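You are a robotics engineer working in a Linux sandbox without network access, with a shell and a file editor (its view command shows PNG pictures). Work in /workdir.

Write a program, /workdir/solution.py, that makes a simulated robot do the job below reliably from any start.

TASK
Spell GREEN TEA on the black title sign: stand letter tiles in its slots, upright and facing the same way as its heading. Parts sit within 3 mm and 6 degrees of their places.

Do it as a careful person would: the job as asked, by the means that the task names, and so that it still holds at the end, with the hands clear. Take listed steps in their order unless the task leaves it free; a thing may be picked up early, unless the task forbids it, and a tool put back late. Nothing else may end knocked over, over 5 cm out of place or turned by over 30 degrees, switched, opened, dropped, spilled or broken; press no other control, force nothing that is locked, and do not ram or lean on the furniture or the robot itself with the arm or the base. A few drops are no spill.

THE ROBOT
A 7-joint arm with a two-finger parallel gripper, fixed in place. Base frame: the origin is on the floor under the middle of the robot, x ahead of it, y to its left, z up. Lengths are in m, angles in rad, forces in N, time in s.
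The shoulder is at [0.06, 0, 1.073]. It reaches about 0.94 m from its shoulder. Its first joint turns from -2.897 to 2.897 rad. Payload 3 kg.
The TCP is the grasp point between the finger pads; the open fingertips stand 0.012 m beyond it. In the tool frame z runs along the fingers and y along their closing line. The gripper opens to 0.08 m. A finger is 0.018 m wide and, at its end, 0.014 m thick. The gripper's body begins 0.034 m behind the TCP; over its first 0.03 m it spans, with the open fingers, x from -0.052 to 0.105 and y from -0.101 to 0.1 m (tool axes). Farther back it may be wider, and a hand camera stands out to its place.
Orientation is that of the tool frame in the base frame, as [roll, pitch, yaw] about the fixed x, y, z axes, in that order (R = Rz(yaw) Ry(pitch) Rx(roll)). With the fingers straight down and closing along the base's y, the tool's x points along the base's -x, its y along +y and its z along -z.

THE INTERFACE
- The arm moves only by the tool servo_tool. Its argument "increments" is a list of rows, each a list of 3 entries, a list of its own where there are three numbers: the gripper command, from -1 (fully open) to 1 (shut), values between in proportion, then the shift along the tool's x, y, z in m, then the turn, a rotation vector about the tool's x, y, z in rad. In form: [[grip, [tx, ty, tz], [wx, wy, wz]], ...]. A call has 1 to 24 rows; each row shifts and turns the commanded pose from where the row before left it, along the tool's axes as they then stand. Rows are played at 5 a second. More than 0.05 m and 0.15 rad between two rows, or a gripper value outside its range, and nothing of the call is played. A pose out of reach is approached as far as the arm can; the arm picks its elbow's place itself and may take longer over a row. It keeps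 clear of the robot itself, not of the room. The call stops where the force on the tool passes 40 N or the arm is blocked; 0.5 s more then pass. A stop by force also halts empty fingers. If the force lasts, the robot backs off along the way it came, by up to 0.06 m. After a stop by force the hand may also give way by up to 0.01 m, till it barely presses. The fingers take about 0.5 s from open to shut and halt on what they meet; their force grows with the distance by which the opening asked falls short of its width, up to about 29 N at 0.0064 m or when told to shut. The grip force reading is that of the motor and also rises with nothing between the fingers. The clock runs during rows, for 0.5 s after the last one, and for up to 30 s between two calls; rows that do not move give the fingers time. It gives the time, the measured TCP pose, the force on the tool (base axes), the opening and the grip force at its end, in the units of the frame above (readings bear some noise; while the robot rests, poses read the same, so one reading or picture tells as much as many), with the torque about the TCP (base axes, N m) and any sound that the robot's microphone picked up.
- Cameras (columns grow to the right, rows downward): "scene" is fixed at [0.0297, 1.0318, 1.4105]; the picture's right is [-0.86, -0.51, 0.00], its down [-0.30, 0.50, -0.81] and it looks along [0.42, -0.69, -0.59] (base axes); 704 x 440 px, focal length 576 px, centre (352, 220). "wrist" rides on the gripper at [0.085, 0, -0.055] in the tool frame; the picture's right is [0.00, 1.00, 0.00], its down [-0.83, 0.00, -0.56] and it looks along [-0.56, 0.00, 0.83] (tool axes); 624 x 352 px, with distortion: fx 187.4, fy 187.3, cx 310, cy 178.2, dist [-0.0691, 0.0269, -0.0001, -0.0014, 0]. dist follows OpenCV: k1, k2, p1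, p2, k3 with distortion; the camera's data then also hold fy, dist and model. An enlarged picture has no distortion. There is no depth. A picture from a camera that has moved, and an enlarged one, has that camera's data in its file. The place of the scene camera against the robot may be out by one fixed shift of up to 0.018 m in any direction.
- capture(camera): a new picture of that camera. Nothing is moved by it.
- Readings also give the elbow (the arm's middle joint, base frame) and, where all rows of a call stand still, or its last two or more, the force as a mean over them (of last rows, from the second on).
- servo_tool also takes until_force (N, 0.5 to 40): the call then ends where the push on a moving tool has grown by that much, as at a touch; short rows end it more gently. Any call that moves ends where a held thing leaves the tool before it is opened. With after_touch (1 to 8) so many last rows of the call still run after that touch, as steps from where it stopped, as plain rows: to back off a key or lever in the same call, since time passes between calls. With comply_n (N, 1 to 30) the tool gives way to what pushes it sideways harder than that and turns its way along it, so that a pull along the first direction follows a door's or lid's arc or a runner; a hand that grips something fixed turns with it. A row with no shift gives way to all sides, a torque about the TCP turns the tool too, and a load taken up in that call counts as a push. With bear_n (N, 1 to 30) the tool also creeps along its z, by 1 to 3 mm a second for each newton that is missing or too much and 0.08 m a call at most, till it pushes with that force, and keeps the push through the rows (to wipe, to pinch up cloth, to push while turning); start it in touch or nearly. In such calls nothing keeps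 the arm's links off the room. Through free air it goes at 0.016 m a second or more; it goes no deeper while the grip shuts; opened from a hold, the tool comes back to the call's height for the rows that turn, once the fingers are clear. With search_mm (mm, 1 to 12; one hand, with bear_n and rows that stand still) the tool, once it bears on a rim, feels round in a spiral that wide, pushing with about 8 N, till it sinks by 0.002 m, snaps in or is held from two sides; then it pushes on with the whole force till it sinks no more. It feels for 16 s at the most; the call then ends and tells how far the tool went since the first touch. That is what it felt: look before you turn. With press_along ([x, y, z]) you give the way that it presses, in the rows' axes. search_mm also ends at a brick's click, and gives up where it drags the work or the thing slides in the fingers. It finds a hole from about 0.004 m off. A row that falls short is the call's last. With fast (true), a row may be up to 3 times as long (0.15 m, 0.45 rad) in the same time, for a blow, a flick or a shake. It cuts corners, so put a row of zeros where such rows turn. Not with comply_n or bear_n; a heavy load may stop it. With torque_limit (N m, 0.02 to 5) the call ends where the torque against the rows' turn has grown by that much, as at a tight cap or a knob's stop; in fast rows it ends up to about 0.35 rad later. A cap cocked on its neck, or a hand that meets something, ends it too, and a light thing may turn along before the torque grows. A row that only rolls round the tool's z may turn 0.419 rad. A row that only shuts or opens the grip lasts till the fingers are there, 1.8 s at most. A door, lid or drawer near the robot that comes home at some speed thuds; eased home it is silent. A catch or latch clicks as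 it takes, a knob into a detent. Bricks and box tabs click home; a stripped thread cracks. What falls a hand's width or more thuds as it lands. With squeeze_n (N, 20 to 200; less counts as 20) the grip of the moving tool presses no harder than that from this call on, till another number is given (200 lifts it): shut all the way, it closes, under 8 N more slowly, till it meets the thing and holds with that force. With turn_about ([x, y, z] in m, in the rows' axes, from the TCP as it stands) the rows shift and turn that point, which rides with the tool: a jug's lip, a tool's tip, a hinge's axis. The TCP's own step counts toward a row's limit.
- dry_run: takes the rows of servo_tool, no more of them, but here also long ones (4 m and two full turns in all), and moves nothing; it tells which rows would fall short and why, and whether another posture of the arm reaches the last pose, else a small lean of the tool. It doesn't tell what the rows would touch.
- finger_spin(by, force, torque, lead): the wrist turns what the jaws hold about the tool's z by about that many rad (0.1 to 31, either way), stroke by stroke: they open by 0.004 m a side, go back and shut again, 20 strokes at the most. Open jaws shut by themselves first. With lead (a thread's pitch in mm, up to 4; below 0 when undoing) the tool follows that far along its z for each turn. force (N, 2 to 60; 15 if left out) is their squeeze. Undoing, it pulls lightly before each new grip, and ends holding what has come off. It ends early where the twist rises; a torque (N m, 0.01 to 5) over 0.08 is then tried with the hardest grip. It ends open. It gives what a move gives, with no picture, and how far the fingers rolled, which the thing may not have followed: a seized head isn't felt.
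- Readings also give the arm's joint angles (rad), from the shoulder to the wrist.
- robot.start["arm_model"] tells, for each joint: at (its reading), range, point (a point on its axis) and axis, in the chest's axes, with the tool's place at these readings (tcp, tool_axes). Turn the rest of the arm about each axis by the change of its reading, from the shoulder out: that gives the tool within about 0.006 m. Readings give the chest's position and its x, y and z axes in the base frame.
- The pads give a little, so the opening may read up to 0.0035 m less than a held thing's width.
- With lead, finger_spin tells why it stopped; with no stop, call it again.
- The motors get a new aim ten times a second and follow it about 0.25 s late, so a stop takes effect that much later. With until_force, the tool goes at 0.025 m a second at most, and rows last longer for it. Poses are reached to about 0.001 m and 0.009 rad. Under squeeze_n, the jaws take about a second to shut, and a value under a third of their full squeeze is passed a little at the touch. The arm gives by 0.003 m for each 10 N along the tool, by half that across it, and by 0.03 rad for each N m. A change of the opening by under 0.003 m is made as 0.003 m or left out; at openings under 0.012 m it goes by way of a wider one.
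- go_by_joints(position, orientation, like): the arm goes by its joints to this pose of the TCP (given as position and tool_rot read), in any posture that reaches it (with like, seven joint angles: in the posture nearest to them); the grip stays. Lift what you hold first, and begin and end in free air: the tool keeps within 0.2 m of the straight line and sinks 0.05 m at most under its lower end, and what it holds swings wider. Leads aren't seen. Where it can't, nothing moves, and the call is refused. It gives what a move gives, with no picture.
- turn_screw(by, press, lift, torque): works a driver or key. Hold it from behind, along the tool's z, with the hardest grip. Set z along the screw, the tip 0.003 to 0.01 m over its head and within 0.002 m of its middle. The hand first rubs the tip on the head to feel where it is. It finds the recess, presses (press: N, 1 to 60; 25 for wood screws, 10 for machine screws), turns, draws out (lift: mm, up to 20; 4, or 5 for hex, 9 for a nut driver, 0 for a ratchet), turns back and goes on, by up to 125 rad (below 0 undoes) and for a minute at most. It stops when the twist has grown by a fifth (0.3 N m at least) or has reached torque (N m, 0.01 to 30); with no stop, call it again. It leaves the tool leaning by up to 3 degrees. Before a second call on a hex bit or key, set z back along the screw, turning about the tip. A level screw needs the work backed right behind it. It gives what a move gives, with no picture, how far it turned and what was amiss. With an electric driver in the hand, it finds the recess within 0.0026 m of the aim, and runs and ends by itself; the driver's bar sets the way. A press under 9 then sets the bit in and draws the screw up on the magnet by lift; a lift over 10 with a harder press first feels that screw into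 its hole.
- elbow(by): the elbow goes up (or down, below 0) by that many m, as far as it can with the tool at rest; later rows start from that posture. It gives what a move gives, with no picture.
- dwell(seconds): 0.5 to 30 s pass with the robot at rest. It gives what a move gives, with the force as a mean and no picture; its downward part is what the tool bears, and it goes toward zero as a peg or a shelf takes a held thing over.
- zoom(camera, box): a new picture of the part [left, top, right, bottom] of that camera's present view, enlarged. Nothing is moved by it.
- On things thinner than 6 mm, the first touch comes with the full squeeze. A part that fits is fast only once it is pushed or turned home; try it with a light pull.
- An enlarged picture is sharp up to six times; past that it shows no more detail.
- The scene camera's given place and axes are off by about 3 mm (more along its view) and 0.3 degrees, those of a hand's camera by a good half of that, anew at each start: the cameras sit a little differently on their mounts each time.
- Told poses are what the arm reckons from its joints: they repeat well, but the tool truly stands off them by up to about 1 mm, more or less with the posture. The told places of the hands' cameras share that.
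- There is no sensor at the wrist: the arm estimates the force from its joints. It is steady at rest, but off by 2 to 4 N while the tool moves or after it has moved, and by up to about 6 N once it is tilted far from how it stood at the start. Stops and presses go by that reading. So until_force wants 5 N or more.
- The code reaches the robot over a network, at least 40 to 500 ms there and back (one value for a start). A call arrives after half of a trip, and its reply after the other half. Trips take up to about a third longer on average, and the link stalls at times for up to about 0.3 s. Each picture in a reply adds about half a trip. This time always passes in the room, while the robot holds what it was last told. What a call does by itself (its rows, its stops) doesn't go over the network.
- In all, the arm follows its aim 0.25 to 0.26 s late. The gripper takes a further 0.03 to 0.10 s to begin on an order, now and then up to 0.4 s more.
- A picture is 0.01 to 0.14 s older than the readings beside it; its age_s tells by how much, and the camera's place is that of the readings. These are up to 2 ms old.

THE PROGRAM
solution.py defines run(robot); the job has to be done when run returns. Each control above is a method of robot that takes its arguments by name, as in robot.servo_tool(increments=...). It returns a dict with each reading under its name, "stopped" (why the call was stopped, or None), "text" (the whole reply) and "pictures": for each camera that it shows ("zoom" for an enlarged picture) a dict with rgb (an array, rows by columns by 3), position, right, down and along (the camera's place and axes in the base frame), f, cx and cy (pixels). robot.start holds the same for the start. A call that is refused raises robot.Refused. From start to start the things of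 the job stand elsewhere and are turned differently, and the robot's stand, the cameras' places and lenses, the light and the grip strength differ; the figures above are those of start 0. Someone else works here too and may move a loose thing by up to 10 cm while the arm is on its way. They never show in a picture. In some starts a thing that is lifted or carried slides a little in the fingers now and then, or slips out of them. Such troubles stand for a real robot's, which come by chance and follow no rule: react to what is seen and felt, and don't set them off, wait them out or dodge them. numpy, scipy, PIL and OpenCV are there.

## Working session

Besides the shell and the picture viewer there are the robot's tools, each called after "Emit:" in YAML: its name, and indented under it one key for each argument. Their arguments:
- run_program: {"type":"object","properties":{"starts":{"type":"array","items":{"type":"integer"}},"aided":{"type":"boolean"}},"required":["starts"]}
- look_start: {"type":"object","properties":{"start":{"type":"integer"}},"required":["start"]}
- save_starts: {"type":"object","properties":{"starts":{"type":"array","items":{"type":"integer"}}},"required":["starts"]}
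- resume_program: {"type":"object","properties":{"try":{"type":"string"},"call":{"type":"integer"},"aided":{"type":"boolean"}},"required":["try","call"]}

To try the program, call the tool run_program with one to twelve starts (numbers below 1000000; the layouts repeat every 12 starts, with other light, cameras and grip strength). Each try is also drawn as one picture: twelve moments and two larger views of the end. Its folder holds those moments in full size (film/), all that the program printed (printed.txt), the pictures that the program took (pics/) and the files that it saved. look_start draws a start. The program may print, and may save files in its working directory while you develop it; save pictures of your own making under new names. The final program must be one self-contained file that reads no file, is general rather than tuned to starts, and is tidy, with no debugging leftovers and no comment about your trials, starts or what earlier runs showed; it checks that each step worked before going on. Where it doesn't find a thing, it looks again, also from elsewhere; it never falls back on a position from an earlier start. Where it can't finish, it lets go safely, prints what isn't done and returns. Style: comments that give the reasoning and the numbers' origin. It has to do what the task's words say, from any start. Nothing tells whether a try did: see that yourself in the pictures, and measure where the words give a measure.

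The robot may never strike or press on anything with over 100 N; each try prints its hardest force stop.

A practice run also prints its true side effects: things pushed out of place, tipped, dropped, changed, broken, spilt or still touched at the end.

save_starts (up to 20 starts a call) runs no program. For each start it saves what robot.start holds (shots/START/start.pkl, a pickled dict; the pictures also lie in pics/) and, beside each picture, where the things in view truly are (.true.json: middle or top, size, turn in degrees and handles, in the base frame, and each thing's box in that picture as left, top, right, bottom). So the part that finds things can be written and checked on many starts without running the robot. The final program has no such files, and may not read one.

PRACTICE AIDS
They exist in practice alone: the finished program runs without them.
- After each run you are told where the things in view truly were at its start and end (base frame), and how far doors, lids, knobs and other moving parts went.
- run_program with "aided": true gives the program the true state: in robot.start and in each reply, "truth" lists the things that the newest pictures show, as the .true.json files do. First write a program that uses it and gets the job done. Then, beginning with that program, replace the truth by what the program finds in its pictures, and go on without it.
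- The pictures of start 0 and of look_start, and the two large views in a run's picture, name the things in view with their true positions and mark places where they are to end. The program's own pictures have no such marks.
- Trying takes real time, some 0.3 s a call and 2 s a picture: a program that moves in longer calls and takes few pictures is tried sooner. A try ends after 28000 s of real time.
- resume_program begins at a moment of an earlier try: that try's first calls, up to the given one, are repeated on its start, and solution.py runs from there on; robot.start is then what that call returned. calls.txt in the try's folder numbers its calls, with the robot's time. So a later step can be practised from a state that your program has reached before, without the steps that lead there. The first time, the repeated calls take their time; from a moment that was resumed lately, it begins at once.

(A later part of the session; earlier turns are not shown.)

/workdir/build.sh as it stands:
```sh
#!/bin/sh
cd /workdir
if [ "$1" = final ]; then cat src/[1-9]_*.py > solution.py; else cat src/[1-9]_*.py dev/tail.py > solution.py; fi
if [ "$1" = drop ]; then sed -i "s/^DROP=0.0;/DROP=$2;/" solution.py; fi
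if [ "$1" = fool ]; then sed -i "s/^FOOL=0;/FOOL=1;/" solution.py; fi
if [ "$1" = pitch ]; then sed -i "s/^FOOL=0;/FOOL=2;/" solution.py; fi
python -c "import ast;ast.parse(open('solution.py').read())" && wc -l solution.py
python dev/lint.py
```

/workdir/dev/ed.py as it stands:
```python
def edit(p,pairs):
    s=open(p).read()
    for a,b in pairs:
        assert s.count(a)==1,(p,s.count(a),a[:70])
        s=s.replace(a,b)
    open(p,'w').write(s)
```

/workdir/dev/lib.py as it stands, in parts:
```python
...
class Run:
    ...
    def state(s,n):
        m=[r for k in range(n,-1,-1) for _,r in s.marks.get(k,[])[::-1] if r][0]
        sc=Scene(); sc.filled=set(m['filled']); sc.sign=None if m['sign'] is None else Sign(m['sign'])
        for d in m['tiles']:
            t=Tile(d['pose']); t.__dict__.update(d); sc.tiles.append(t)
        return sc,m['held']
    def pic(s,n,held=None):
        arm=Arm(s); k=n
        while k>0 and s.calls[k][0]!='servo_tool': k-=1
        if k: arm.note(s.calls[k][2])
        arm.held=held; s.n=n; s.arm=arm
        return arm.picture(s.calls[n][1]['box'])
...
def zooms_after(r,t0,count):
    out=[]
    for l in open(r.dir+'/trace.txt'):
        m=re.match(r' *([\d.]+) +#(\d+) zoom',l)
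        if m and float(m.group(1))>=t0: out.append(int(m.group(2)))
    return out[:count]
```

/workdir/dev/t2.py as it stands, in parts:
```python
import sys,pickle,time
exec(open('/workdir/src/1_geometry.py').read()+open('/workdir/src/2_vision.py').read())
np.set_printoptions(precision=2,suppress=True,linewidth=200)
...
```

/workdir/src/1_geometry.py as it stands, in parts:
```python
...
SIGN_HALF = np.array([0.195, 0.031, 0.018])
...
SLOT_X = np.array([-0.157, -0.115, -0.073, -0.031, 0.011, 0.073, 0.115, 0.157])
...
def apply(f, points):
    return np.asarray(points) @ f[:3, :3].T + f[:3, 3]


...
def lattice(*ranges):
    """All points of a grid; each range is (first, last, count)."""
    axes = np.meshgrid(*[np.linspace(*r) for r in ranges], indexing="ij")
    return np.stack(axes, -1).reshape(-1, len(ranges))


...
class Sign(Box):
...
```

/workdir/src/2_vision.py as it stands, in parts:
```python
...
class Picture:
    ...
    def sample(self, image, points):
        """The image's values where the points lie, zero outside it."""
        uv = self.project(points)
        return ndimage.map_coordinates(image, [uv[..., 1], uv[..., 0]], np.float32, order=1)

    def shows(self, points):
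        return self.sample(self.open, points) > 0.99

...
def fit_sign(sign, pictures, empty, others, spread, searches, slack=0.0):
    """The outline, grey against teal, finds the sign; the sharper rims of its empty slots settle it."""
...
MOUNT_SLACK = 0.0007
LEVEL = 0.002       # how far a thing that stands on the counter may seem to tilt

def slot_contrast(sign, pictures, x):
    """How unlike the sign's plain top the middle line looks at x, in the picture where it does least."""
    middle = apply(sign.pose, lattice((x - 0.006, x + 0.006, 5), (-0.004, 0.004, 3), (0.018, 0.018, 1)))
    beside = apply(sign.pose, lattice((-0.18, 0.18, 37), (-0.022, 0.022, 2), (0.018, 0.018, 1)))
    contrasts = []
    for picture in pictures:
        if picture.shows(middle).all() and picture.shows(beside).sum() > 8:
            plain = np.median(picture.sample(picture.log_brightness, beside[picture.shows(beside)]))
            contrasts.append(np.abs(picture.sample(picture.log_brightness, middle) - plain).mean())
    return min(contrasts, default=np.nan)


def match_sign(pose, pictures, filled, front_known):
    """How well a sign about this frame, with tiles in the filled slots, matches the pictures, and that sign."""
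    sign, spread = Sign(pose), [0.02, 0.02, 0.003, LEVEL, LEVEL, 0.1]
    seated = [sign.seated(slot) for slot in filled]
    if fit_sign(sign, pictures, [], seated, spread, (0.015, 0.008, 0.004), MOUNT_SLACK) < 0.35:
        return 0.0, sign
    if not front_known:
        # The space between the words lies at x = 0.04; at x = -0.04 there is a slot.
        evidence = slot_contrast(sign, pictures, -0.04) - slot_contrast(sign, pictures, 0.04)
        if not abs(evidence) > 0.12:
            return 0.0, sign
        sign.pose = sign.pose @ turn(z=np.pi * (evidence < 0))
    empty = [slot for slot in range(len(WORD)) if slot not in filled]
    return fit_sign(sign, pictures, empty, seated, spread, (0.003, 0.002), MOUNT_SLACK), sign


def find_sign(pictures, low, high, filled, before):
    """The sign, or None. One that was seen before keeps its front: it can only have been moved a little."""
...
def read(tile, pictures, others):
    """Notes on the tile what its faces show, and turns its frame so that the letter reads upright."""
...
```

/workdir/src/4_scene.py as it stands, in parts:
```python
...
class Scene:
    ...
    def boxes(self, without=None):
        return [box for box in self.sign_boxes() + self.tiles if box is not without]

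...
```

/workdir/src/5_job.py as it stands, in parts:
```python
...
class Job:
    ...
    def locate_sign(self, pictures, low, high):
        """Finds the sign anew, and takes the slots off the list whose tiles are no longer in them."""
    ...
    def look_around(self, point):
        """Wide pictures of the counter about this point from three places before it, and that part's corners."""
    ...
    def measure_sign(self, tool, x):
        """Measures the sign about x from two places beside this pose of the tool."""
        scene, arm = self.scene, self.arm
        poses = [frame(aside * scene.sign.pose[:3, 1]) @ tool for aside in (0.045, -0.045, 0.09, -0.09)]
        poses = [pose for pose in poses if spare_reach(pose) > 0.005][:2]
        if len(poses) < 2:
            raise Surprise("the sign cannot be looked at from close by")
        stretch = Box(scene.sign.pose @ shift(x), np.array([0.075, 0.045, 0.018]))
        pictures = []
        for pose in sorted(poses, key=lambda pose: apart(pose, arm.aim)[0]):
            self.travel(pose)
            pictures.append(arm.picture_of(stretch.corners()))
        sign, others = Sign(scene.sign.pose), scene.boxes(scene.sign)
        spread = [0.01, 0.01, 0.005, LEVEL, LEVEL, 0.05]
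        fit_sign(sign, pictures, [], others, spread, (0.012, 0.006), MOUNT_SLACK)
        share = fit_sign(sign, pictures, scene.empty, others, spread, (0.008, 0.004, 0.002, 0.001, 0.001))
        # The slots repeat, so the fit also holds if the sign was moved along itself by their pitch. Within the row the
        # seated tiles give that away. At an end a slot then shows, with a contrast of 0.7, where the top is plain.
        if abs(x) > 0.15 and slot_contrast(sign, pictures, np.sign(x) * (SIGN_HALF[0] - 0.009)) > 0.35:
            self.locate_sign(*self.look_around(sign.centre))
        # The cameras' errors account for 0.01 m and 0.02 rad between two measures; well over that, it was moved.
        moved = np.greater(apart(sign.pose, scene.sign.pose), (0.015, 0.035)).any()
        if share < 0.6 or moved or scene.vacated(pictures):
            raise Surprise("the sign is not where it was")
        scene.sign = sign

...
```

View /workdir/dev/m.png

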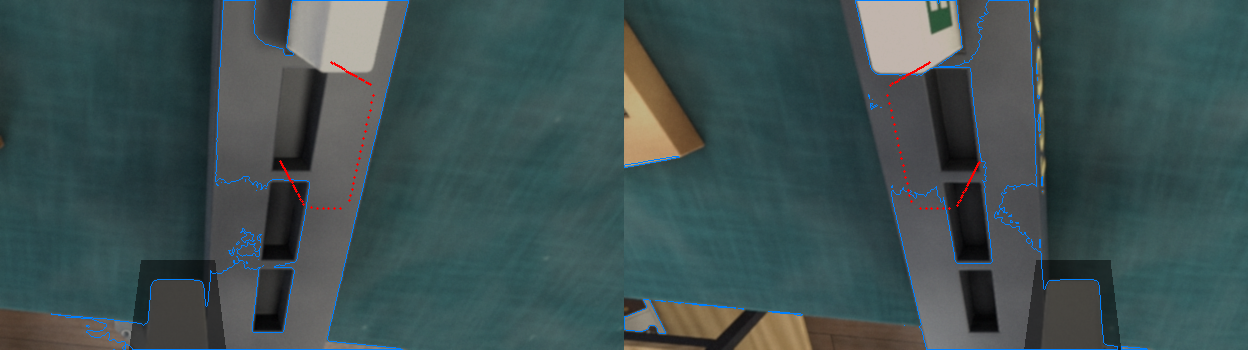

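```bash
cd /workdir && cat > dev/t21.py <<'EOF'
exec(open('/workdir/dev/lib.py').read())
def dark(sign,pictures,x):
    middle = apply(sign.pose, lattice((x - 0.006, x + 0.006, 5), (-0.004, 0.004, 3), (0.018, 0.018, 1)))
    beside = apply(sign.pose, lattice((-0.18, 0.18, 37), (-0.022, 0.022, 2), (0.018, 0.018, 1)))
    cs = []
    for picture in pictures:
        if picture.shows(middle).all() and picture.shows(beside).sum() > 8:
            plain = np.median(picture.sample(picture.log_brightness, beside[picture.shows(beside)]))
            cs.append(plain-picture.sample(picture.log_brightness, middle).mean())
    return min(cs, default=np.nan)
O=[];E=[]
for name in sys.argv[1:]:
    r=Run(name); cur=None; first=[]
    for l in open(r.dir+'/trace.txt'):
        m=re.search(r'> measure_sign .*\) (\S+)',l)
        if m: cur=[]; x=float(m.group(1))
        m=re.search(r'#(\d+) zoom',l)
        if m and cur is not None: cur.append(int(m.group(1)))
        if m and first is not None: first.append(int(m.group(1)))
        m=re.search(r'> locate_sign .*\[ *([-\d.e]+) +([-\d.e]+) *\] \[ *([-\d.e]+) +([-\d.e]+) *\]',l)
        if m and first is not None:
            v=np.array(list(map(float,m.groups()))); P=[r.pic(n,None) for n in first]; s=find_sign(P,v[:2],v[2:],set(),None); first=None
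            E.append(dark(s,P,-0.04)-dark(s,P,0.04))
        if '! measure_sign' in l: cur=None
        if '< measure_sign' in l:
            sc,held=r.state(cur[0]-1); k=np.abs(SLOT_X-x).argmin()
            if len(cur)==2:
                P=[r.pic(n,held) for n in cur]
                sign=Sign(sc.sign.pose); others=sc.boxes(sc.sign); spread=[0.01,0.01,0.005,LEVEL,LEVEL,0.05]
                fit_sign(sign,P,[],others,spread,(0.012,0.006),MOUNT_SLACK); fit_sign(sign,P,sc.empty,others,spread,(0.008,0.004,0.002,0.001,0.001))
                mx=lambda xs: np.nanmax([-9]+[dark(sign,P,x) for x in xs])
                near=[s for s in sc.filled if abs(s-k)==1]
                # where the believed neighbour would lie if the belief were a pitch out: on the side of the filled ones
                row=(mx([-0.186,0.186]),mx(SLOT_X[list(sc.filled)]),dark(sign,P,SLOT_X[k]) if held is not None else np.nan, dark(sign,P,SLOT_X[near[0]]) if near and held is not None else -5)
                O.append(row)
                if max(row[:2])>0.17 or row[2]<0.3: print(name,k,near,np.round(row,2),flush=True)
            cur=None
print(np.nanpercentile(O,[0,5,50,95,100],axis=0), np.isnan(O).sum(0), len(O),'front evidence',np.round(sorted(E),2))
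r=Run('025_start9'); ns=zooms_after(r,409.5,2); sc,held=r.state(ns[0]-1); P=[r.pic(n,held) for n in ns]
print('the failing case',dark(sc.sign,P,SLOT_X[3]))
EOF
(python dev/t21.py $(cd runs; ls -d 020_*) > /tmp/a.txt 2>&1 & python dev/t21.py $(cd runs; ls -d 021_*) > /tmp/b.txt 2>&1; wait); cat /tmp/a.txt /tmp/b.txt
```

```text
020_start37 1 [2] [-9.   -1.09  0.18 -1.09]
020_start39 6 [7] [ 0.43 -0.61  0.76 -0.61]
[[-9.   -9.    0.18 -5.  ]
 [-9.   -9.    0.64 -5.  ]
 [-9.   -1.08  0.87 -1.08]
 [ 0.1  -0.56  1.12 -0.56]
 [ 0.43 -0.45  1.23 -0.45]] [ 0  0 25  0] 124 front evidence [0.56 0.6  0.61 0.63 0.78 0.82 0.96 1.   1.   1.01 1.02 1.05]
the failing case 0.7366108
021_start50 0 [] [ 0.2  -9.    0.77 -5.  ]
021_start51 6 [7] [ 0.49 -0.54  0.75 -0.54]
021_start54 0 [] [ 0.12 -9.    0.3  -5.  ]
[[-9.   -9.    0.3  -5.  ]
 [-9.   -9.    0.6  -5.  ]
 [-9.   -1.11  0.84 -1.11]
 [ 0.12 -0.55  1.07 -0.55]
 [ 0.49 -0.42  1.12 -0.42]] [ 0  0 24  0] 120 front evidence [0.64 0.65 0.73 0.79 0.88 0.97 0.97 0.98 1.   1.05 1.08 1.17]
the failing case 0.7366108
```

```bash
cd /workdir && cat > /tmp/e.py <<'EOF'
exec(open('dev/ed.py').read())
edit('src/2_vision.py',[
('''def slot_contrast(sign, pictures, x):
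    """How unlike the sign's plain top the middle line looks at x, in the picture where it does least."""''',
'''def darkness(sign, pictures, x):
    """How much darker than the sign's top its middle line is at x, at the least: about 0.8 in an empty slot."""'''),
("contrasts.append(np.abs(picture.sample(picture.log_brightness, middle) - plain).mean())","contrasts.append(plain - picture.sample(picture.log_brightness, middle).mean())"),
("slot_contrast(sign, pictures, -0.04) - slot_contrast(sign, pictures, 0.04)","darkness(sign, pictures, -0.04) - darkness(sign, pictures, 0.04)"),
])
edit('src/5_job.py',[
("""        # The slots repeat, so the fit also holds if the sign was moved along itself by their pitch. Within the row the
        # seated tiles give that away. At an end a slot then shows, with a contrast of 0.7, where the top is plain.
        if abs(x) > 0.15 and slot_contrast(sign, pictures, np.sign(x) * (SIGN_HALF[0] - 0.009)) > 0.35:
            self.locate_sign(*self.look_around(sign.centre))
""","""        # The slots repeat, so the fit also holds if the sign was moved along itself by their pitch. An empty slot
        # then shows in the place of a seated tile or of a plain end. As that may be a shadow, a wider look decides.
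        end = SIGN_HALF[0] - 0.009
        if any(darkness(sign, pictures, place) > 0.35 for place in (-end, end, *SLOT_X[list(scene.filled)])):
            self.locate_sign(*self.look_around(sign.centre))
""")])
EOF
python /tmp/e.py && grep -n slot_contrast src/*.py; ./build.sh pitch
```

```text
1901 solution.py
unknown attribute __name__ 1891
unknown attribute __dict__ 1836
unknown attribute _replace 1883
```

Emit:
run_program:
  starts: [9,3,6]
  aided: true

```text
start 9: the program ran to its end; ended at 590 s after 327 calls; force stops 0; side effects: none; picture: runs/026_start9/film.png
truly, at the start (base frame, m): title sign middle [0.476, 0.627, 0.818], turned 53.0 degrees; letter g tile middle [0.786, 0.262, 0.836], turned -65.0 degrees; letter r tile middle [0.302, 0.757, 0.836], turned -28.0 degrees; letter e tile middle [0.266, 0.69, 0.836], turned -28.0 degrees; letter e tile middle [0.344, 0.735, 0.836], turned -28.0 degrees; letter n tile middle [0.717, 0.23, 0.836], turned -65.0 degrees; letter t tile middle [0.225, 0.713, 0.836], turned -28.0 degrees; letter e tile middle [0.747, 0.347, 0.836], turned -65.0 degrees; letter a tile middle [0.678, 0.315, 0.836], turned -65.0 degrees
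truly, at the end (base frame, m): title sign middle [0.477, 0.628, 0.818], turned 53.0 degrees; letter g tile middle [0.383, 0.502, 0.851], turned 53.0 degrees; letter r tile middle [0.408, 0.536, 0.851], turned 53.0 degrees; letter e tile middle [0.433, 0.569, 0.851], turned 53.0 degrees; letter e tile middle [0.546, 0.719, 0.851], turned 53.0 degrees; letter n tile middle [0.483, 0.636, 0.851], turned 53.0 degrees; letter t tile middle [0.521, 0.686, 0.851], turned 53.0 degrees; letter e tile middle [0.459, 0.603, 0.851], turned 53.0 degrees; letter a tile middle [0.571, 0.753, 0.851], turned 53.0 degrees; letter m tile middle [0.308, 0.668, 0.836], turned -28.0 degrees; oak letter rack middle [0.284, 0.723, 0.808], turned -29.0 degrees
truly, parts that move: middle toy truck wheel turns from 0 (shut) to 360 (open) degrees: -0 at the start, -0 to -0 on the way, -0 at the end
Looking again: the sign is not where it was.
Looking again: the sign cannot be looked at from close by.
Looking again: the sign is not where it was.
GREEN TEA stands on the sign.
clock 589 cpu 18 calls 425

start 3: the program ran to its end; ended at 609 s after 364 calls; force stops 1, the hardest at 40 N; side effects: none; picture: runs/026_start3/film.png
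truly, at the start (base frame, m): title sign middle [0.554, 0.555, 0.818], turned 77.0 degrees; letter g tile middle [0.787, 0.29, 0.836], turned -36.0 degrees; letter r tile middle [0.363, 0.701, 0.836], turned -54.0 degrees; letter e tile middle [0.302, 0.656, 0.836], turned -54.0 degrees; letter e tile middle [0.391, 0.663, 0.836], turned -54.0 degrees; letter n tile middle [0.785, 0.093, 0.829], turned -13.0 degrees; letter t tile middle [0.205, 0.672, 0.829], turned 129.0 degrees; letter e tile middle [0.711, 0.346, 0.836], turned -36.0 degrees; letter a tile middle [0.666, 0.284, 0.836], turned -36.0 degrees; letter m tile middle [0.33, 0.618, 0.836], turned -54.0 degrees; oak letter rack middle [0.333, 0.678, 0.808], turned -54.0 degrees; letter s tile middle [0.336, 0.739, 0.836], turned -54.0 degrees
truly, at the end (base frame, m): title sign middle [0.553, 0.556, 0.818], turned 77.0 degrees; letter g tile middle [0.519, 0.404, 0.851], turned 77.0 degrees; letter r tile middle [0.528, 0.444, 0.851], turned 77.0 degrees; letter e tile middle [0.579, 0.669, 0.851], turned 77.0 degrees; letter e tile middle [0.537, 0.485, 0.851], turned 77.0 degrees; letter n tile middle [0.556, 0.567, 0.851], turned 77.0 degrees; letter t tile middle [0.57, 0.628, 0.851], turned 77.0 degrees; letter e tile middle [0.547, 0.526, 0.851], turned 77.0 degrees; letter a tile middle [0.588, 0.709, 0.851], turned 77.0 degrees; letter m tile middle [0.33, 0.618, 0.836], turned -54.0 degrees; oak letter rack middle [0.332, 0.678, 0.808], turned -54.0 degrees
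Looking again: the sign is not where it was.
Looking again: the tile did not go into its slot.
Looking again: the sign is not where it was.
GREEN TEA stands on the sign.
clock 609 cpu 24 calls 477

start 6: the program ran to its end; ended at 511 s after 351 calls; force stops 0; side effects: none; picture: runs/026_start6/film.png
truly, at the start (base frame, m): title sign middle [0.509, 0.467, 0.818], turned -34.0 degrees; letter g tile middle [0.738, 0.193, 0.836], turned -21.0 degrees; letter r tile middle [0.257, 0.673, 0.836], turned -35.0 degrees; letter e tile middle [0.214, 0.61, 0.836], turned -35.0 degrees; letter e tile middle [0.296, 0.646, 0.836], turned -35.0 degrees; letter n tile middle [0.711, 0.122, 0.836], turned -21.0 degrees; letter t tile middle [0.134, 0.62, 0.829], turned 147.0 degrees; letter e tile middle [0.65, 0.227, 0.836], turned -21.0 degrees; letter a tile middle [0.623, 0.156, 0.836], turned -21.0 degrees; letter m tile middle [0.253, 0.583, 0.836], turned -35.0 degrees; oak letter rack middle [0.236, 0.641, 0.808], turned -35.0 degrees; letter s tile middle [0.219, 0.699, 0.836], turned -35.0 degrees; bottle cap middle [0.284, 0.798, 0.916], turned -35.0 degrees; bitters bottle middle [0.284, 0.798, 0.865], turned -35.0 degrees
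truly, at the end (base frame, m): title sign middle [0.509, 0.467, 0.818], turned -34.0 degrees; letter g tile middle [0.379, 0.556, 0.851], turned -34.0 degrees; letter r tile middle [0.414, 0.533, 0.851], turned -34.0 degrees; letter e tile middle [0.604, 0.403, 0.851], turned -34.0 degrees; letter e tile middle [0.449, 0.509, 0.851], turned -35.0 degrees; letter n tile middle [0.518, 0.462, 0.851], turned -34.0 degrees; letter t tile middle [0.57, 0.426, 0.851], turned -34.0 degrees; letter e tile middle [0.484, 0.484, 0.851], turned -34.0 degrees; letter a tile middle [0.639, 0.379, 0.851], turned -34.0 degrees; letter k tile middle [0.667, 0.14, 0.836], turned -21.0 degrees; letter l tile middle [0.694, 0.211, 0.836], turned -21.0 degrees; walnut letter rack middle [0.681, 0.176, 0.808], turned -21.0 degrees
Looking again: the sign is not where it was.
Looking again: the tile did not go into its slot.
Looking again: the sign is not where it was.
Looking again: the tile slipped out of the fingers.
GREEN TEA stands on the sign.
clock 511 cpu 33 calls 455
```

```bash
cd /workdir && n=$(grep -n "passed\|40 N\|blocked" runs/026_start3/trace.txt | head -1 | cut -d: -f1); echo $n; sed -n "$((n-16)),$((n+26))p" runs/026_start3/trace.txt | sed -e 's/q \[[^]]*\]//' -e 's/NOTE mean force.*//' | cut -c1-210
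```

```text
50
           Tile[A 0.87 (0.6660 0.2858 0.8359 yaw -35.4 tilt 0.0) up [0. 0. 1.] rim 0.816 sc 0.97]
           Tile[E 0.91 (0.3003 0.6571 0.8349 yaw -53.9 tilt 0.0) up [ 0. -0.  1.] rim 0.816 sc 0.97]
           Tile[S 0.94 (0.3340 0.7401 0.8345 yaw -54.8 tilt 0.0) up [ 0. -0.  1.] rim 0.816 sc 0.95]
           Tile[E 0.90 (0.7106 0.3474 0.8346 yaw -34.5 tilt 0.0) up [0. 0. 1.] rim 0.816 sc 0.95]
  24.0 > slide_sign [50] [5 6 7]
  24.0 > measure_sign (0.5486 0.5373 0.9502 yaw -102.9 tilt 0.0) -0.0200
  34.4       #19 18 [0.5928, 0.5269, 0.9503] F [-1.6, -2.9, 0.9] w 0.08   
  34.4       #20 zoom {'camera': 'wrist', 'box': [309, 66, 419, 208]}
  36.7       #21 6 [0.5046, 0.5469, 0.9503] F [0.4, -0.5, -0.6] w 0.08   
  36.7       #22 zoom {'camera': 'wrist', 'box': [198, 67, 309, 208]}
  36.7    fit Sign 0.95
  36.7 < measure_sign  (0.5523 0.5561 0.8170 yaw 77.1 tilt 0.0)
  36.7       #23 dry every row is in reach
  38.3       #24 1 [0.5047, 0.5469, 0.9502] F [0.3, -0.4, -0.6] w 0.08   
  40.2       #25 6 [0.548, 0.5368, 0.8709] F [0.5, 0.6, -0.8] w 0.08   
  42.6       #26 8 [0.548, 0.5364, 0.8364] F [-0.6, -0.1, 1.1] w 0.08   
  43.5       #27 1 [0.5488, 0.5359, 0.8364] F [0.2, -1.2, 0.6] w 0.0619  stopped in row 1: the force on the tool passed its limit at 40 N (the readings are from after the stop); the c 
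  48.4       TRUTH title sign [0.534, 0.476, 0.823] 94.0 0
  48.4       #28 20 [0.5355, 0.4557, 0.8408] F [-0.6, 0.4, -10.3] w 0.0619   
  50.4       TRUTH title sign [0.534, 0.476, 0.818] 94.0 0
  50.4       #29 8 [0.5353, 0.456, 0.8366] F [-0.2, -0.7, -7.4] w 0.0619  stopped in row 6: the force on the tool changed by as much as was asked; the commanded pose now lies on the ro 
  51.6       #30 1 [0.5355, 0.4561, 0.8369] F [-0.5, -1.9, -0.4] w 0.0759   
  53.1       #31 4 [0.5349, 0.4557, 0.8717] F [-1.1, -0.3, -1.6] w 0.0759   
  53.1 > look_around [0.53378434 0.47607538 0.81774047]
  55.9       #32 10 [0.6016, 0.3628, 1.1005] F [-1.0, -0.2, -0.5] w 0.0759   
  55.9       #33 zoom {'camera': 'wrist', 'box': [110, 0, 510, 225]}
  58.4       #34 7 [0.4562, 0.3994, 1.1005] F [-0.1, -1.1, -1.5] w 0.0759   
  58.4       #35 zoom {'camera': 'wrist', 'box': [110, 0, 510, 225]}
  60.9       #36 7 [0.4183, 0.5457, 1.0991] F [-0.8, 0.1, -1.4] w 0.0759   
  60.9       #37 zoom {'camera': 'wrist', 'box': [110, 0, 510, 225]}
  60.9 < look_around [[Pic Pic Pic] [0.23378434 0.17607538] [0.83378434 0.77607538]] 
  60.9 > locate_sign [Pic Pic Pic] [0.23378434 0.17607538] [0.83378434 0.77607538]
  60.9 < locate_sign  (0.5323 0.4770 0.8170 yaw 94.3 tilt 0.2)set()
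  60.9 < slide_sign True 
  60.9 > work_on 7
  60.9 > inspect Tile[A 0.87 (0.6660 0.2858 0.8359 yaw -35.4 tilt 0.0) up [0. 0. 1.] rim 0.816 sc 0.97]
  66.0       #38 18 [0.6695, 0.3956, 0.9622] F [-0.8, -0.8, -0.7] w 0.0759   
  66.0       #39 zoom {'camera': 'wrist', 'box': [370, 32, 508, 147]}
  68.7       #40 8 [0.5649, 0.2489, 0.9635] F [-1.5, 0.6, -0.4] w 0.0759   
  68.7       #41 zoom {'camera': 'wrist', 'box': [112, 32, 250, 146]}
  68.7 < inspect Tile[A 0.92 (0.6651 0.2836 0.8351 yaw -36.6 tilt 0.0) up [-0.  0.  1.] rim 0.816 sc 1.00] 
  68.7 > take Tile[A 0.92 (0.6651 0.2836 0.8351 yaw -36.6 tilt 0.0) up [-0.  0.  1.] rim 0.816 sc 1.00] Grip[c 0.00 (0.6651 0.2836 0.8531 yaw 143.4 tilt 0.0) open 0.034 sp 0.139 roll 1.08]
  68.7       #42 dry every row is in reach
```

```bash
cd /workdir && ./build.sh final && awk 'length>120{print FILENAME": "FNR" "length}' solution.py; grep -n -i -E "truth|pickle|open\(|debug|trial|start [0-9]|todo|_say" solution.py; grep -n "print(" solution.py; python -m pyflakes solution.py 2>&1 | head; cp solution.py /tmp/final_v1.py; md5sum solution.py
```

```text
1782 solution.py
1750:                print(f"Looking again: {why}.")
1765:                print(f"While leaving: {why}.")
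1767:            print("Not done: the sign is not back in its place.")
1769:            print("Not done: no tile in", ", ".join(f"slot {slot + 1} ({WORD[slot]})" for slot in self.scene.empty))
1771:            print("GREEN TEA stands on the sign.")
python3.13: No module named pyflakes
269ecfc91e1a74820a8252f5d7f059f9  solution.py
```

Emit:
run_program:
  starts: [60,61,62,63,64,65,66,67,68,69,70,71]

```text
start 60: the program ran to its end; ended at 516 s after 286 calls; force stops 0; side effects: none; picture: runs/027_start60/film.png
truly, at the start (base frame, m): title sign middle [0.586, 0.529, 0.818], turned -79.0 degrees; letter g tile middle [0.816, 0.279, 0.829], turned 126.0 degrees; letter r tile middle [0.353, 0.69, 0.836], turned -51.0 degrees; letter e tile middle [0.294, 0.642, 0.836], turned -51.0 degrees; letter e tile middle [0.383, 0.653, 0.836], turned -51.0 degrees; letter n tile middle [0.74, 0.194, 0.836], turned -48.0 degrees; letter t tile middle [0.264, 0.678, 0.836], turned -51.0 degrees; letter e tile middle [0.734, 0.315, 0.836], turned -48.0 degrees; letter a tile middle [0.72, 0.152, 0.829], turned 124.0 degrees; letter m tile middle [0.324, 0.605, 0.836], turned -51.0 degrees
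truly, at the end (base frame, m): title sign middle [0.586, 0.529, 0.818], turned -79.0 degrees; letter g tile middle [0.555, 0.682, 0.851], turned -79.0 degrees; letter r tile middle [0.563, 0.641, 0.851], turned -79.0 degrees; letter e tile middle [0.571, 0.6, 0.851], turned -79.0 degrees; letter e tile middle [0.58, 0.559, 0.851], turned -79.0 degrees; letter n tile middle [0.589, 0.518, 0.851], turned -79.0 degrees; letter t tile middle [0.6, 0.457, 0.851], turned -79.0 degrees; letter e tile middle [0.609, 0.416, 0.851], turned -79.0 degrees; letter a tile middle [0.618, 0.375, 0.851], turned -79.0 degrees; letter m tile middle [0.322, 0.604, 0.836], turned -51.0 degrees; oak letter rack middle [0.321, 0.664, 0.808], turned -51.0 degrees
truly, parts that move: rear toy truck wheel turns from 0 (shut) to 360 (open) degrees: -0 at the start, -0 to -0 on the way, -0 at the end
GREEN TEA stands on the sign.

start 61: the program ran to its end; ended at 480 s after 283 calls; force stops 0; side effects: none; picture: runs/027_start61/film.png
truly, at the start (base frame, m): title sign middle [0.576, 0.485, 0.818], turned 98.0 degrees; letter g tile middle [0.771, 0.242, 0.829], turned -19.0 degrees; letter r tile middle [0.288, 0.697, 0.836], turned -42.0 degrees; letter e tile middle [0.237, 0.641, 0.836], turned -42.0 degrees; letter e tile middle [0.323, 0.666, 0.836], turned -42.0 degrees; letter n tile middle [0.716, 0.142, 0.836], turned -32.0 degrees; letter t tile middle [0.202, 0.673, 0.836], turned -42.0 degrees; letter e tile middle [0.713, 0.278, 0.829], turned -32.0 degrees; letter a tile middle [0.637, 0.192, 0.836], turned -32.0 degrees; letter m tile middle [0.272, 0.609, 0.836], turned -42.0 degrees
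truly, at the end (base frame, m): title sign middle [0.576, 0.486, 0.818], turned 98.0 degrees; letter g tile middle [0.599, 0.331, 0.851], turned 98.0 degrees; letter r tile middle [0.593, 0.373, 0.851], turned 98.0 degrees; letter e tile middle [0.56, 0.6, 0.851], turned 97.0 degrees; letter e tile middle [0.587, 0.414, 0.851], turned 98.0 degrees; letter n tile middle [0.575, 0.496, 0.851], turned 98.0 degrees; letter t tile middle [0.566, 0.558, 0.851], turned 97.0 degrees; letter e tile middle [0.581, 0.456, 0.851], turned 98.0 degrees; letter a tile middle [0.554, 0.641, 0.851], turned 99.0 degrees; letter m tile middle [0.274, 0.612, 0.836], turned -42.0 degrees; oak letter rack middle [0.265, 0.673, 0.808], turned -42.0 degrees
GREEN TEA stands on the sign.

start 62: the program ran to its end; ended at 971 s after 606 calls; force stops 0; side effects: none; picture: runs/027_start62/film.png
truly, at the start (base frame, m): title sign middle [0.712, 0.446, 0.818], turned -122.0 degrees; letter g tile middle [0.863, 0.282, 0.836], turned -43.0 degrees; letter r tile middle [0.392, 0.714, 0.836], turned -66.0 degrees; letter e tile middle [0.323, 0.683, 0.836], turned -66.0 degrees; letter e tile middle [0.411, 0.672, 0.836], turned -66.0 degrees; letter n tile middle [0.812, 0.227, 0.836], turned -43.0 degrees; letter t tile middle [0.303, 0.726, 0.836], turned -66.0 degrees; letter e tile middle [0.795, 0.346, 0.836], turned -43.0 degrees; letter a tile middle [0.743, 0.291, 0.836], turned -43.0 degrees; letter m tile middle [0.342, 0.64, 0.836], turned -66.0 degrees
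truly, at the end (base frame, m): title sign middle [0.713, 0.446, 0.818], turned -121.0 degrees; letter g tile middle [0.793, 0.581, 0.851], turned -121.0 degrees; letter r tile middle [0.771, 0.545, 0.851], turned -121.0 degrees; letter e tile middle [0.75, 0.509, 0.851], turned -121.0 degrees; letter e tile middle [0.728, 0.473, 0.851], turned -121.0 degrees; letter n tile middle [0.707, 0.436, 0.851], turned -121.0 degrees; letter t tile middle [0.675, 0.383, 0.851], turned -121.0 degrees; letter e tile middle [0.654, 0.347, 0.851], turned -121.0 degrees; letter a tile middle [0.633, 0.311, 0.851], turned -121.0 degrees; letter k tile middle [0.778, 0.259, 0.836], turned -43.0 degrees
Looking again: the tile slipped out of the fingers.
Looking again: the tile slipped out of the fingers.
Looking again: the tile slipped out of the fingers.
Looking again: the tile slipped out of the fingers.
Looking again: the tile slipped out of the fingers.
Looking again: the tile slipped out of the fingers.
GREEN TEA stands on the sign.

start 63: the program ran to its end; ended at 590 s after 334 calls; force stops 0; side effects: none; picture: runs/027_start63/film.png
truly, at the start (base frame, m): title sign middle [0.554, 0.555, 0.818], turned 77.0 degrees; letter g tile middle [0.787, 0.291, 0.836], turned -36.0 degrees; letter r tile middle [0.363, 0.701, 0.836], turned -54.0 degrees; letter e tile middle [0.302, 0.656, 0.836], turned -54.0 degrees; letter e tile middle [0.391, 0.663, 0.836], turned -54.0 degrees; letter n tile middle [0.785, 0.094, 0.829], turned -13.0 degrees; letter t tile middle [0.204, 0.673, 0.829], turned 129.0 degrees; letter e tile middle [0.711, 0.346, 0.836], turned -36.0 degrees; letter a tile middle [0.666, 0.284, 0.836], turned -36.0 degrees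; letter m tile middle [0.33, 0.618, 0.836], turned -54.0 degrees
truly, at the end (base frame, m): title sign middle [0.551, 0.556, 0.818], turned 77.0 degrees; letter g tile middle [0.516, 0.404, 0.851], turned 77.0 degrees; letter r tile middle [0.525, 0.444, 0.851], turned 77.0 degrees; letter e tile middle [0.577, 0.668, 0.851], turned 77.0 degrees; letter e tile middle [0.534, 0.485, 0.851], turned 77.0 degrees; letter n tile middle [0.553, 0.568, 0.851], turned 77.0 degrees; letter t tile middle [0.567, 0.628, 0.851], turned 77.0 degrees; letter e tile middle [0.544, 0.526, 0.851], turned 77.0 degrees; letter a tile middle [0.587, 0.71, 0.851], turned 77.0 degrees; letter m tile middle [0.329, 0.618, 0.836], turned -54.0 degrees; oak letter rack middle [0.332, 0.678, 0.808], turned -54.0 degrees
Looking again: the arm was stopped on its way.
GREEN TEA stands on the sign.

start 64: the program ran to its end; ended at 451 s after 258 calls; force stops 0; side effects: none; picture: runs/027_start64/film.png
truly, at the start (base frame, m): title sign middle [0.602, 0.55, 0.818], turned -74.0 degrees; letter g tile middle [0.79, 0.233, 0.836], turned -41.0 degrees; letter r tile middle [0.29, 0.705, 0.836], turned -54.0 degrees; letter e tile middle [0.229, 0.659, 0.836], turned -54.0 degrees; letter e tile middle [0.318, 0.667, 0.836], turned -54.0 degrees; letter n tile middle [0.741, 0.175, 0.836], turned -41.0 degrees; letter t tile middle [0.201, 0.697, 0.836], turned -54.0 degrees; letter e tile middle [0.719, 0.294, 0.836], turned -41.0 degrees; letter a tile middle [0.669, 0.236, 0.836], turned -41.0 degrees; letter m tile middle [0.257, 0.622, 0.836], turned -54.0 degrees; oak letter rack middle [0.259, 0.682, 0.808], turned -54.0 degrees; letter s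 tile middle [0.262, 0.742, 0.836], turned -54.0 degrees
truly, at the end (base frame, m): title sign middle [0.602, 0.55, 0.818], turned -74.0 degrees; letter g tile middle [0.558, 0.701, 0.851], turned -74.0 degrees; letter r tile middle [0.57, 0.661, 0.851], turned -74.0 degrees; letter e tile middle [0.581, 0.621, 0.851], turned -74.0 degrees; letter e tile middle [0.593, 0.58, 0.851], turned -74.0 degrees; letter n tile middle [0.605, 0.54, 0.851], turned -74.0 degrees; letter t tile middle [0.622, 0.481, 0.851], turned -74.0 degrees; letter e tile middle [0.634, 0.44, 0.851], turned -74.0 degrees; letter a tile middle [0.646, 0.399, 0.851], turned -74.0 degrees; letter m tile middle [0.257, 0.622, 0.836], turned -54.0 degrees; oak letter rack middle [0.26, 0.682, 0.808], turned -53.0 degrees
GREEN TEA stands on the sign.

start 65: the program ran to its end; ended at 447 s after 284 calls; force stops 0; side effects: none; picture: runs/027_start65/film.png
truly, at the start (base frame, m): title sign middle [0.521, 0.442, 0.818], turned 44.0 degrees; letter g tile middle [0.781, 0.064, 0.836], turned -49.0 degrees; letter r tile middle [0.396, 0.501, 0.836], turned -47.0 degrees; letter e tile middle [0.275, 0.467, 0.829], turned 134.0 degrees; letter e tile middle [0.428, 0.467, 0.836], turned -47.0 degrees; letter n tile middle [0.723, 0.014, 0.836], turned -49.0 degrees; letter t tile middle [0.318, 0.422, 0.829], turned -46.0 degrees; letter e tile middle [0.819, 0.122, 0.829], turned -78.0 degrees; letter a tile middle [0.662, 0.085, 0.836], turned -49.0 degrees; letter k tile middle [0.693, 0.05, 0.836], turned -49.0 degrees; letter m tile middle [0.372, 0.415, 0.836], turned -47.0 degrees; letter l tile middle [0.75, 0.099, 0.836], turned -49.0 degrees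; walnut letter rack middle [0.722, 0.075, 0.808], turned -49.0 degrees; oak letter rack middle [0.368, 0.476, 0.808], turned -47.0 degrees; letter s tile middle [0.364, 0.536, 0.836], turned -47.0 degrees
truly, at the end (base frame, m): title sign middle [0.523, 0.441, 0.818], turned 44.0 degrees; letter g tile middle [0.41, 0.332, 0.851], turned 44.0 degrees; letter r tile middle [0.44, 0.361, 0.851], turned 44.0 degrees; letter e tile middle [0.47, 0.391, 0.851], turned 44.0 degrees; letter e tile middle [0.606, 0.52, 0.851], turned 44.0 degrees; letter n tile middle [0.531, 0.448, 0.851], turned 43.0 degrees; letter t tile middle [0.576, 0.491, 0.851], turned 44.0 degrees; letter e tile middle [0.501, 0.419, 0.851], turned 44.0 degrees; letter a tile middle [0.636, 0.549, 0.851], turned 44.0 degrees; letter m tile middle [0.372, 0.415, 0.836], turned -47.0 degrees; letter s tile middle [0.364, 0.536, 0.836], turned -47.0 degrees; oak letter rack middle [0.368, 0.476, 0.808], turned -47.0 degrees; bottle cap middle [0.39, 0.692, 0.916], turned -35.0 degrees; bitters bottle middle [0.39, 0.692, 0.865], turned -35.0 degrees
GREEN TEA stands on the sign.

start 66: the program ran to its end; ended at 357 s after 234 calls; force stops 0; side effects: none; picture: runs/027_start66/film.png
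truly, at the start (base frame, m): title sign middle [0.509, 0.467, 0.818], turned -34.0 degrees; letter g tile middle [0.738, 0.194, 0.836], turned -21.0 degrees; letter r tile middle [0.257, 0.673, 0.836], turned -35.0 degrees; letter e tile middle [0.214, 0.61, 0.836], turned -35.0 degrees; letter e tile middle [0.296, 0.646, 0.836], turned -35.0 degrees; letter n tile middle [0.711, 0.123, 0.836], turned -21.0 degrees; letter t tile middle [0.134, 0.62, 0.829], turned 147.0 degrees; letter e tile middle [0.65, 0.227, 0.836], turned -21.0 degrees; letter a tile middle [0.623, 0.156, 0.836], turned -21.0 degrees; letter m tile middle [0.252, 0.583, 0.836], turned -35.0 degrees
truly, at the end (base frame, m): title sign middle [0.509, 0.468, 0.818], turned -34.0 degrees; letter g tile middle [0.38, 0.557, 0.851], turned -34.0 degrees; letter r tile middle [0.414, 0.532, 0.851], turned -35.0 degrees; letter e tile middle [0.604, 0.403, 0.851], turned -34.0 degrees; letter e tile middle [0.449, 0.509, 0.851], turned -34.0 degrees; letter n tile middle [0.519, 0.461, 0.851], turned -35.0 degrees; letter t tile middle [0.57, 0.426, 0.851], turned -34.0 degrees; letter e tile middle [0.483, 0.486, 0.851], turned -34.0 degrees; letter a tile middle [0.639, 0.379, 0.851], turned -34.0 degrees; letter k tile middle [0.668, 0.142, 0.836], turned -19.0 degrees; letter l tile middle [0.694, 0.213, 0.836], turned -20.0 degrees; walnut letter rack middle [0.681, 0.177, 0.808], turned -20.0 degrees
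GREEN TEA stands on the sign.

start 67: the program ran to its end; ended at 418 s after 277 calls; force stops 0; side effects: none; picture: runs/027_start67/film.png
truly, at the start (base frame, m): title sign middle [0.504, 0.534, 0.818], turned -159.0 degrees; letter g tile middle [0.77, 0.249, 0.829], turned 129.0 degrees; letter r tile middle [0.153, 0.648, 0.829], turned -83.0 degrees; letter e tile middle [0.24, 0.621, 0.836], turned -67.0 degrees; letter e tile middle [0.328, 0.607, 0.836], turned -67.0 degrees; letter n tile middle [0.706, 0.152, 0.836], turned -45.0 degrees; letter t tile middle [0.222, 0.664, 0.836], turned -67.0 degrees; letter e tile middle [0.717, 0.3, 0.829], turned 140.0 degrees; letter a tile middle [0.593, 0.323, 0.829], turned 148.0 degrees; letter m tile middle [0.258, 0.578, 0.836], turned -67.0 degrees; oak letter rack middle [0.275, 0.636, 0.808], turned -67.0 degrees; letter s tile middle [0.292, 0.694, 0.836], turned -67.0 degrees
truly, at the end (base frame, m): title sign middle [0.504, 0.534, 0.818], turned -160.0 degrees; letter g tile middle [0.652, 0.589, 0.851], turned -159.0 degrees; letter r tile middle [0.612, 0.574, 0.851], turned -160.0 degrees; letter e tile middle [0.573, 0.56, 0.851], turned -160.0 degrees; letter e tile middle [0.397, 0.495, 0.851], turned -160.0 degrees; letter n tile middle [0.494, 0.531, 0.851], turned -160.0 degrees; letter t tile middle [0.436, 0.509, 0.851], turned -160.0 degrees; letter e tile middle [0.534, 0.546, 0.851], turned -160.0 degrees; letter a tile middle [0.357, 0.479, 0.851], turned -160.0 degrees; letter k tile middle [0.673, 0.185, 0.836], turned -45.0 degrees; letter l tile middle [0.727, 0.239, 0.836], turned -45.0 degrees; walnut letter rack middle [0.699, 0.212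, 0.808], turned -45.0 degrees; letter m tile middle [0.255, 0.576, 0.836], turned -66.0 degrees
GREEN TEA stands on the sign.

start 68: the program ran to its end; ended at 579 s after 363 calls; force stops 0; side effects: none; picture: runs/027_start68/film.png
truly, at the start (base frame, m): title sign middle [0.636, 0.481, 0.818], turned -179.0 degrees; letter g tile middle [0.893, 0.164, 0.836], turned -59.0 degrees; letter r tile middle [0.395, 0.634, 0.836], turned -42.0 degrees; letter e tile middle [0.344, 0.578, 0.836], turned -42.0 degrees; letter e tile middle [0.43, 0.602, 0.836], turned -42.0 degrees; letter n tile middle [0.848, 0.09, 0.829], turned -148.0 degrees; letter t tile middle [0.26, 0.604, 0.829], turned -72.0 degrees; letter e tile middle [0.845, 0.245, 0.836], turned -59.0 degrees; letter a tile middle [0.729, 0.217, 0.829], turned -68.0 degrees; letter m tile middle [0.379, 0.546, 0.836], turned -42.0 degrees; oak letter rack middle [0.37, 0.606, 0.808], turned -43.0 degrees; letter s tile middle [0.361, 0.666, 0.836], turned -42.0 degrees
truly, at the end (base frame, m): title sign middle [0.636, 0.479, 0.818], turned -179.0 degrees; letter g tile middle [0.793, 0.482, 0.851], turned -179.0 degrees; letter r tile middle [0.751, 0.481, 0.851], turned -179.0 degrees; letter e tile middle [0.709, 0.481, 0.851], turned -179.0 degrees; letter e tile middle [0.668, 0.48, 0.851], turned -179.0 degrees; letter n tile middle [0.625, 0.479, 0.851], turned -179.0 degrees; letter t tile middle [0.563, 0.478, 0.851], turned -179.0 degrees; letter e tile middle [0.521, 0.476, 0.851], turned -179.0 degrees; letter a tile middle [0.479, 0.476, 0.851], turned -179.0 degrees; letter k tile middle [0.767, 0.181, 0.836], turned -60.0 degrees; letter m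 tile middle [0.376, 0.544, 0.836], turned -44.0 degrees
GREEN TEA stands on the sign.

start 69: the program ran to its end; ended at 833 s after 505 calls; force stops 0; side effects: none; picture: runs/027_start69/film.png
truly, at the start (base frame, m): title sign middle [0.476, 0.627, 0.818], turned 53.0 degrees; letter g tile middle [0.786, 0.262, 0.836], turned -65.0 degrees; letter r tile middle [0.302, 0.757, 0.836], turned -28.0 degrees; letter e tile middle [0.266, 0.69, 0.836], turned -28.0 degrees; letter e tile middle [0.344, 0.735, 0.836], turned -28.0 degrees; letter n tile middle [0.717, 0.23, 0.836], turned -65.0 degrees; letter t tile middle [0.225, 0.713, 0.836], turned -28.0 degrees; letter e tile middle [0.747, 0.347, 0.836], turned -65.0 degrees; letter a tile middle [0.678, 0.315, 0.836], turned -65.0 degrees; letter m tile middle [0.308, 0.668, 0.836], turned -28.0 degrees; oak letter rack middle [0.284, 0.724, 0.808], turned -28.0 degrees; letter s tile middle [0.261, 0.78, 0.836], turned -28.0 degrees
truly, at the end (base frame, m): title sign middle [0.476, 0.627, 0.818], turned 53.0 degrees; letter g tile middle [0.38, 0.503, 0.851], turned 52.0 degrees; letter r tile middle [0.406, 0.535, 0.851], turned 53.0 degrees; letter e tile middle [0.546, 0.718, 0.851], turned 52.0 degrees; letter e tile middle [0.457, 0.602, 0.851], turned 52.0 degrees; letter n tile middle [0.483, 0.635, 0.851], turned 52.0 degrees; letter t tile middle [0.521, 0.684, 0.851], turned 52.0 degrees; letter e tile middle [0.432, 0.568, 0.851], turned 53.0 degrees; letter a tile middle [0.572, 0.751, 0.851], turned 52.0 degrees; letter m tile middle [0.307, 0.667, 0.836], turned -29.0 degrees; oak letter rack middle [0.284, 0.722, 0.808], turned -29.0 degrees
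truly, parts that move: rear toy truck wheel turns from 0 (shut) to 360 (open) degrees: -0 at the start, -0 to -0 on the way, -0 at the end; middle toy truck wheel turns from 0 (shut) to 360 (open) degrees: -0 at the start, -0 to -0 on the way, -0 at the end
Looking again: the tile slipped out of the fingers.
Looking again: the tile slipped out of the fingers.
Looking again: the tile slipped out of the fingers.
Looking again: the tile slipped out of the fingers.
Looking again: the fingers did not close on what they should.
GREEN TEA stands on the sign.

start 70: the program ran to its end; ended at 464 s after 284 calls; force stops 0; side effects: none; picture: runs/027_start70/film.png
truly, at the start (base frame, m): title sign middle [0.532, 0.484, 0.818], turned -142.0 degrees; letter g tile middle [0.903, 0.117, 0.829], turned 133.0 degrees; letter r tile middle [0.4, 0.608, 0.829], turned -70.0 degrees; letter e tile middle [0.326, 0.512, 0.836], turned -43.0 degrees; letter e tile middle [0.412, 0.535, 0.836], turned -43.0 degrees; letter n tile middle [0.774, 0.039, 0.836], turned -55.0 degrees; letter t tile middle [0.291, 0.544, 0.836], turned -43.0 degrees; letter e tile middle [0.781, 0.16, 0.836], turned -55.0 degrees; letter a tile middle [0.719, 0.116, 0.836], turned -55.0 degrees; letter m tile middle [0.36, 0.48, 0.836], turned -43.0 degrees; oak letter rack middle [0.352, 0.54, 0.808], turned -43.0 degrees
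truly, at the end (base frame, m): title sign middle [0.533, 0.483, 0.818], turned -143.0 degrees; letter g tile middle [0.659, 0.579, 0.851], turned -143.0 degrees; letter r tile middle [0.625, 0.553, 0.851], turned -143.0 degrees; letter e tile middle [0.591, 0.528, 0.851], turned -143.0 degrees; letter e tile middle [0.558, 0.502, 0.851], turned -142.0 degrees; letter n tile middle [0.524, 0.477, 0.851], turned -143.0 degrees; letter t tile middle [0.475, 0.44, 0.851], turned -143.0 degrees; letter e tile middle [0.442, 0.414, 0.851], turned -143.0 degrees; letter a tile middle [0.408, 0.388, 0.851], turned -142.0 degrees; letter m tile middle [0.359, 0.48, 0.836], turned -44.0 degrees; oak letter rack middle [0.351, 0.539, 0.808], turned -44.0 degrees
GREEN TEA stands on the sign.

start 71: the program ran to its end; ended at 484 s after 315 calls; force stops 0; side effects: none; picture: runs/027_start71/film.png
truly, at the start (base frame, m): title sign middle [0.608, 0.468, 0.818], turned -88.0 degrees; letter g tile middle [0.84, 0.113, 0.836], turned -51.0 degrees; letter r tile middle [0.348, 0.568, 0.836], turned -45.0 degrees; letter e tile middle [0.294, 0.514, 0.836], turned -45.0 degrees; letter e tile middle [0.255, 0.613, 0.829], turned -148.0 degrees; letter n tile middle [0.781, 0.065, 0.836], turned -51.0 degrees; letter t tile middle [0.261, 0.547, 0.836], turned -45.0 degrees; letter e tile middle [0.78, 0.186, 0.836], turned -51.0 degrees; letter a tile middle [0.721, 0.138, 0.836], turned -51.0 degrees; letter m tile middle [0.327, 0.481, 0.836], turned -45.0 degrees; letter s tile middle [0.315, 0.601, 0.836], turned -45.0 degrees; oak letter rack middle [0.321, 0.541, 0.808], turned -45.0 degrees
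truly, at the end (base frame, m): title sign middle [0.609, 0.468, 0.818], turned -88.0 degrees; letter g tile middle [0.604, 0.625, 0.851], turned -89.0 degrees; letter r tile middle [0.605, 0.583, 0.851], turned -88.0 degrees; letter e tile middle [0.607, 0.54, 0.851], turned -89.0 degrees; letter e tile middle [0.607, 0.499, 0.851], turned -88.0 degrees; letter n tile middle [0.609, 0.456, 0.851], turned -88.0 degrees; letter t tile middle [0.611, 0.395, 0.851], turned -88.0 degrees; letter e tile middle [0.612, 0.352, 0.851], turned -89.0 degrees; letter a tile middle [0.614, 0.31, 0.851], turned -89.0 degrees; letter m tile middle [0.327, 0.481, 0.836], turned -45.0 degrees; oak letter rack middle [0.321, 0.541, 0.808], turned -45.0 degrees; letter s tile middle [0.315, 0.601, 0.836], turned -45.0 degrees
Looking again: the tile slipped out of the fingers.
GREEN TEA stands on the sign.
```

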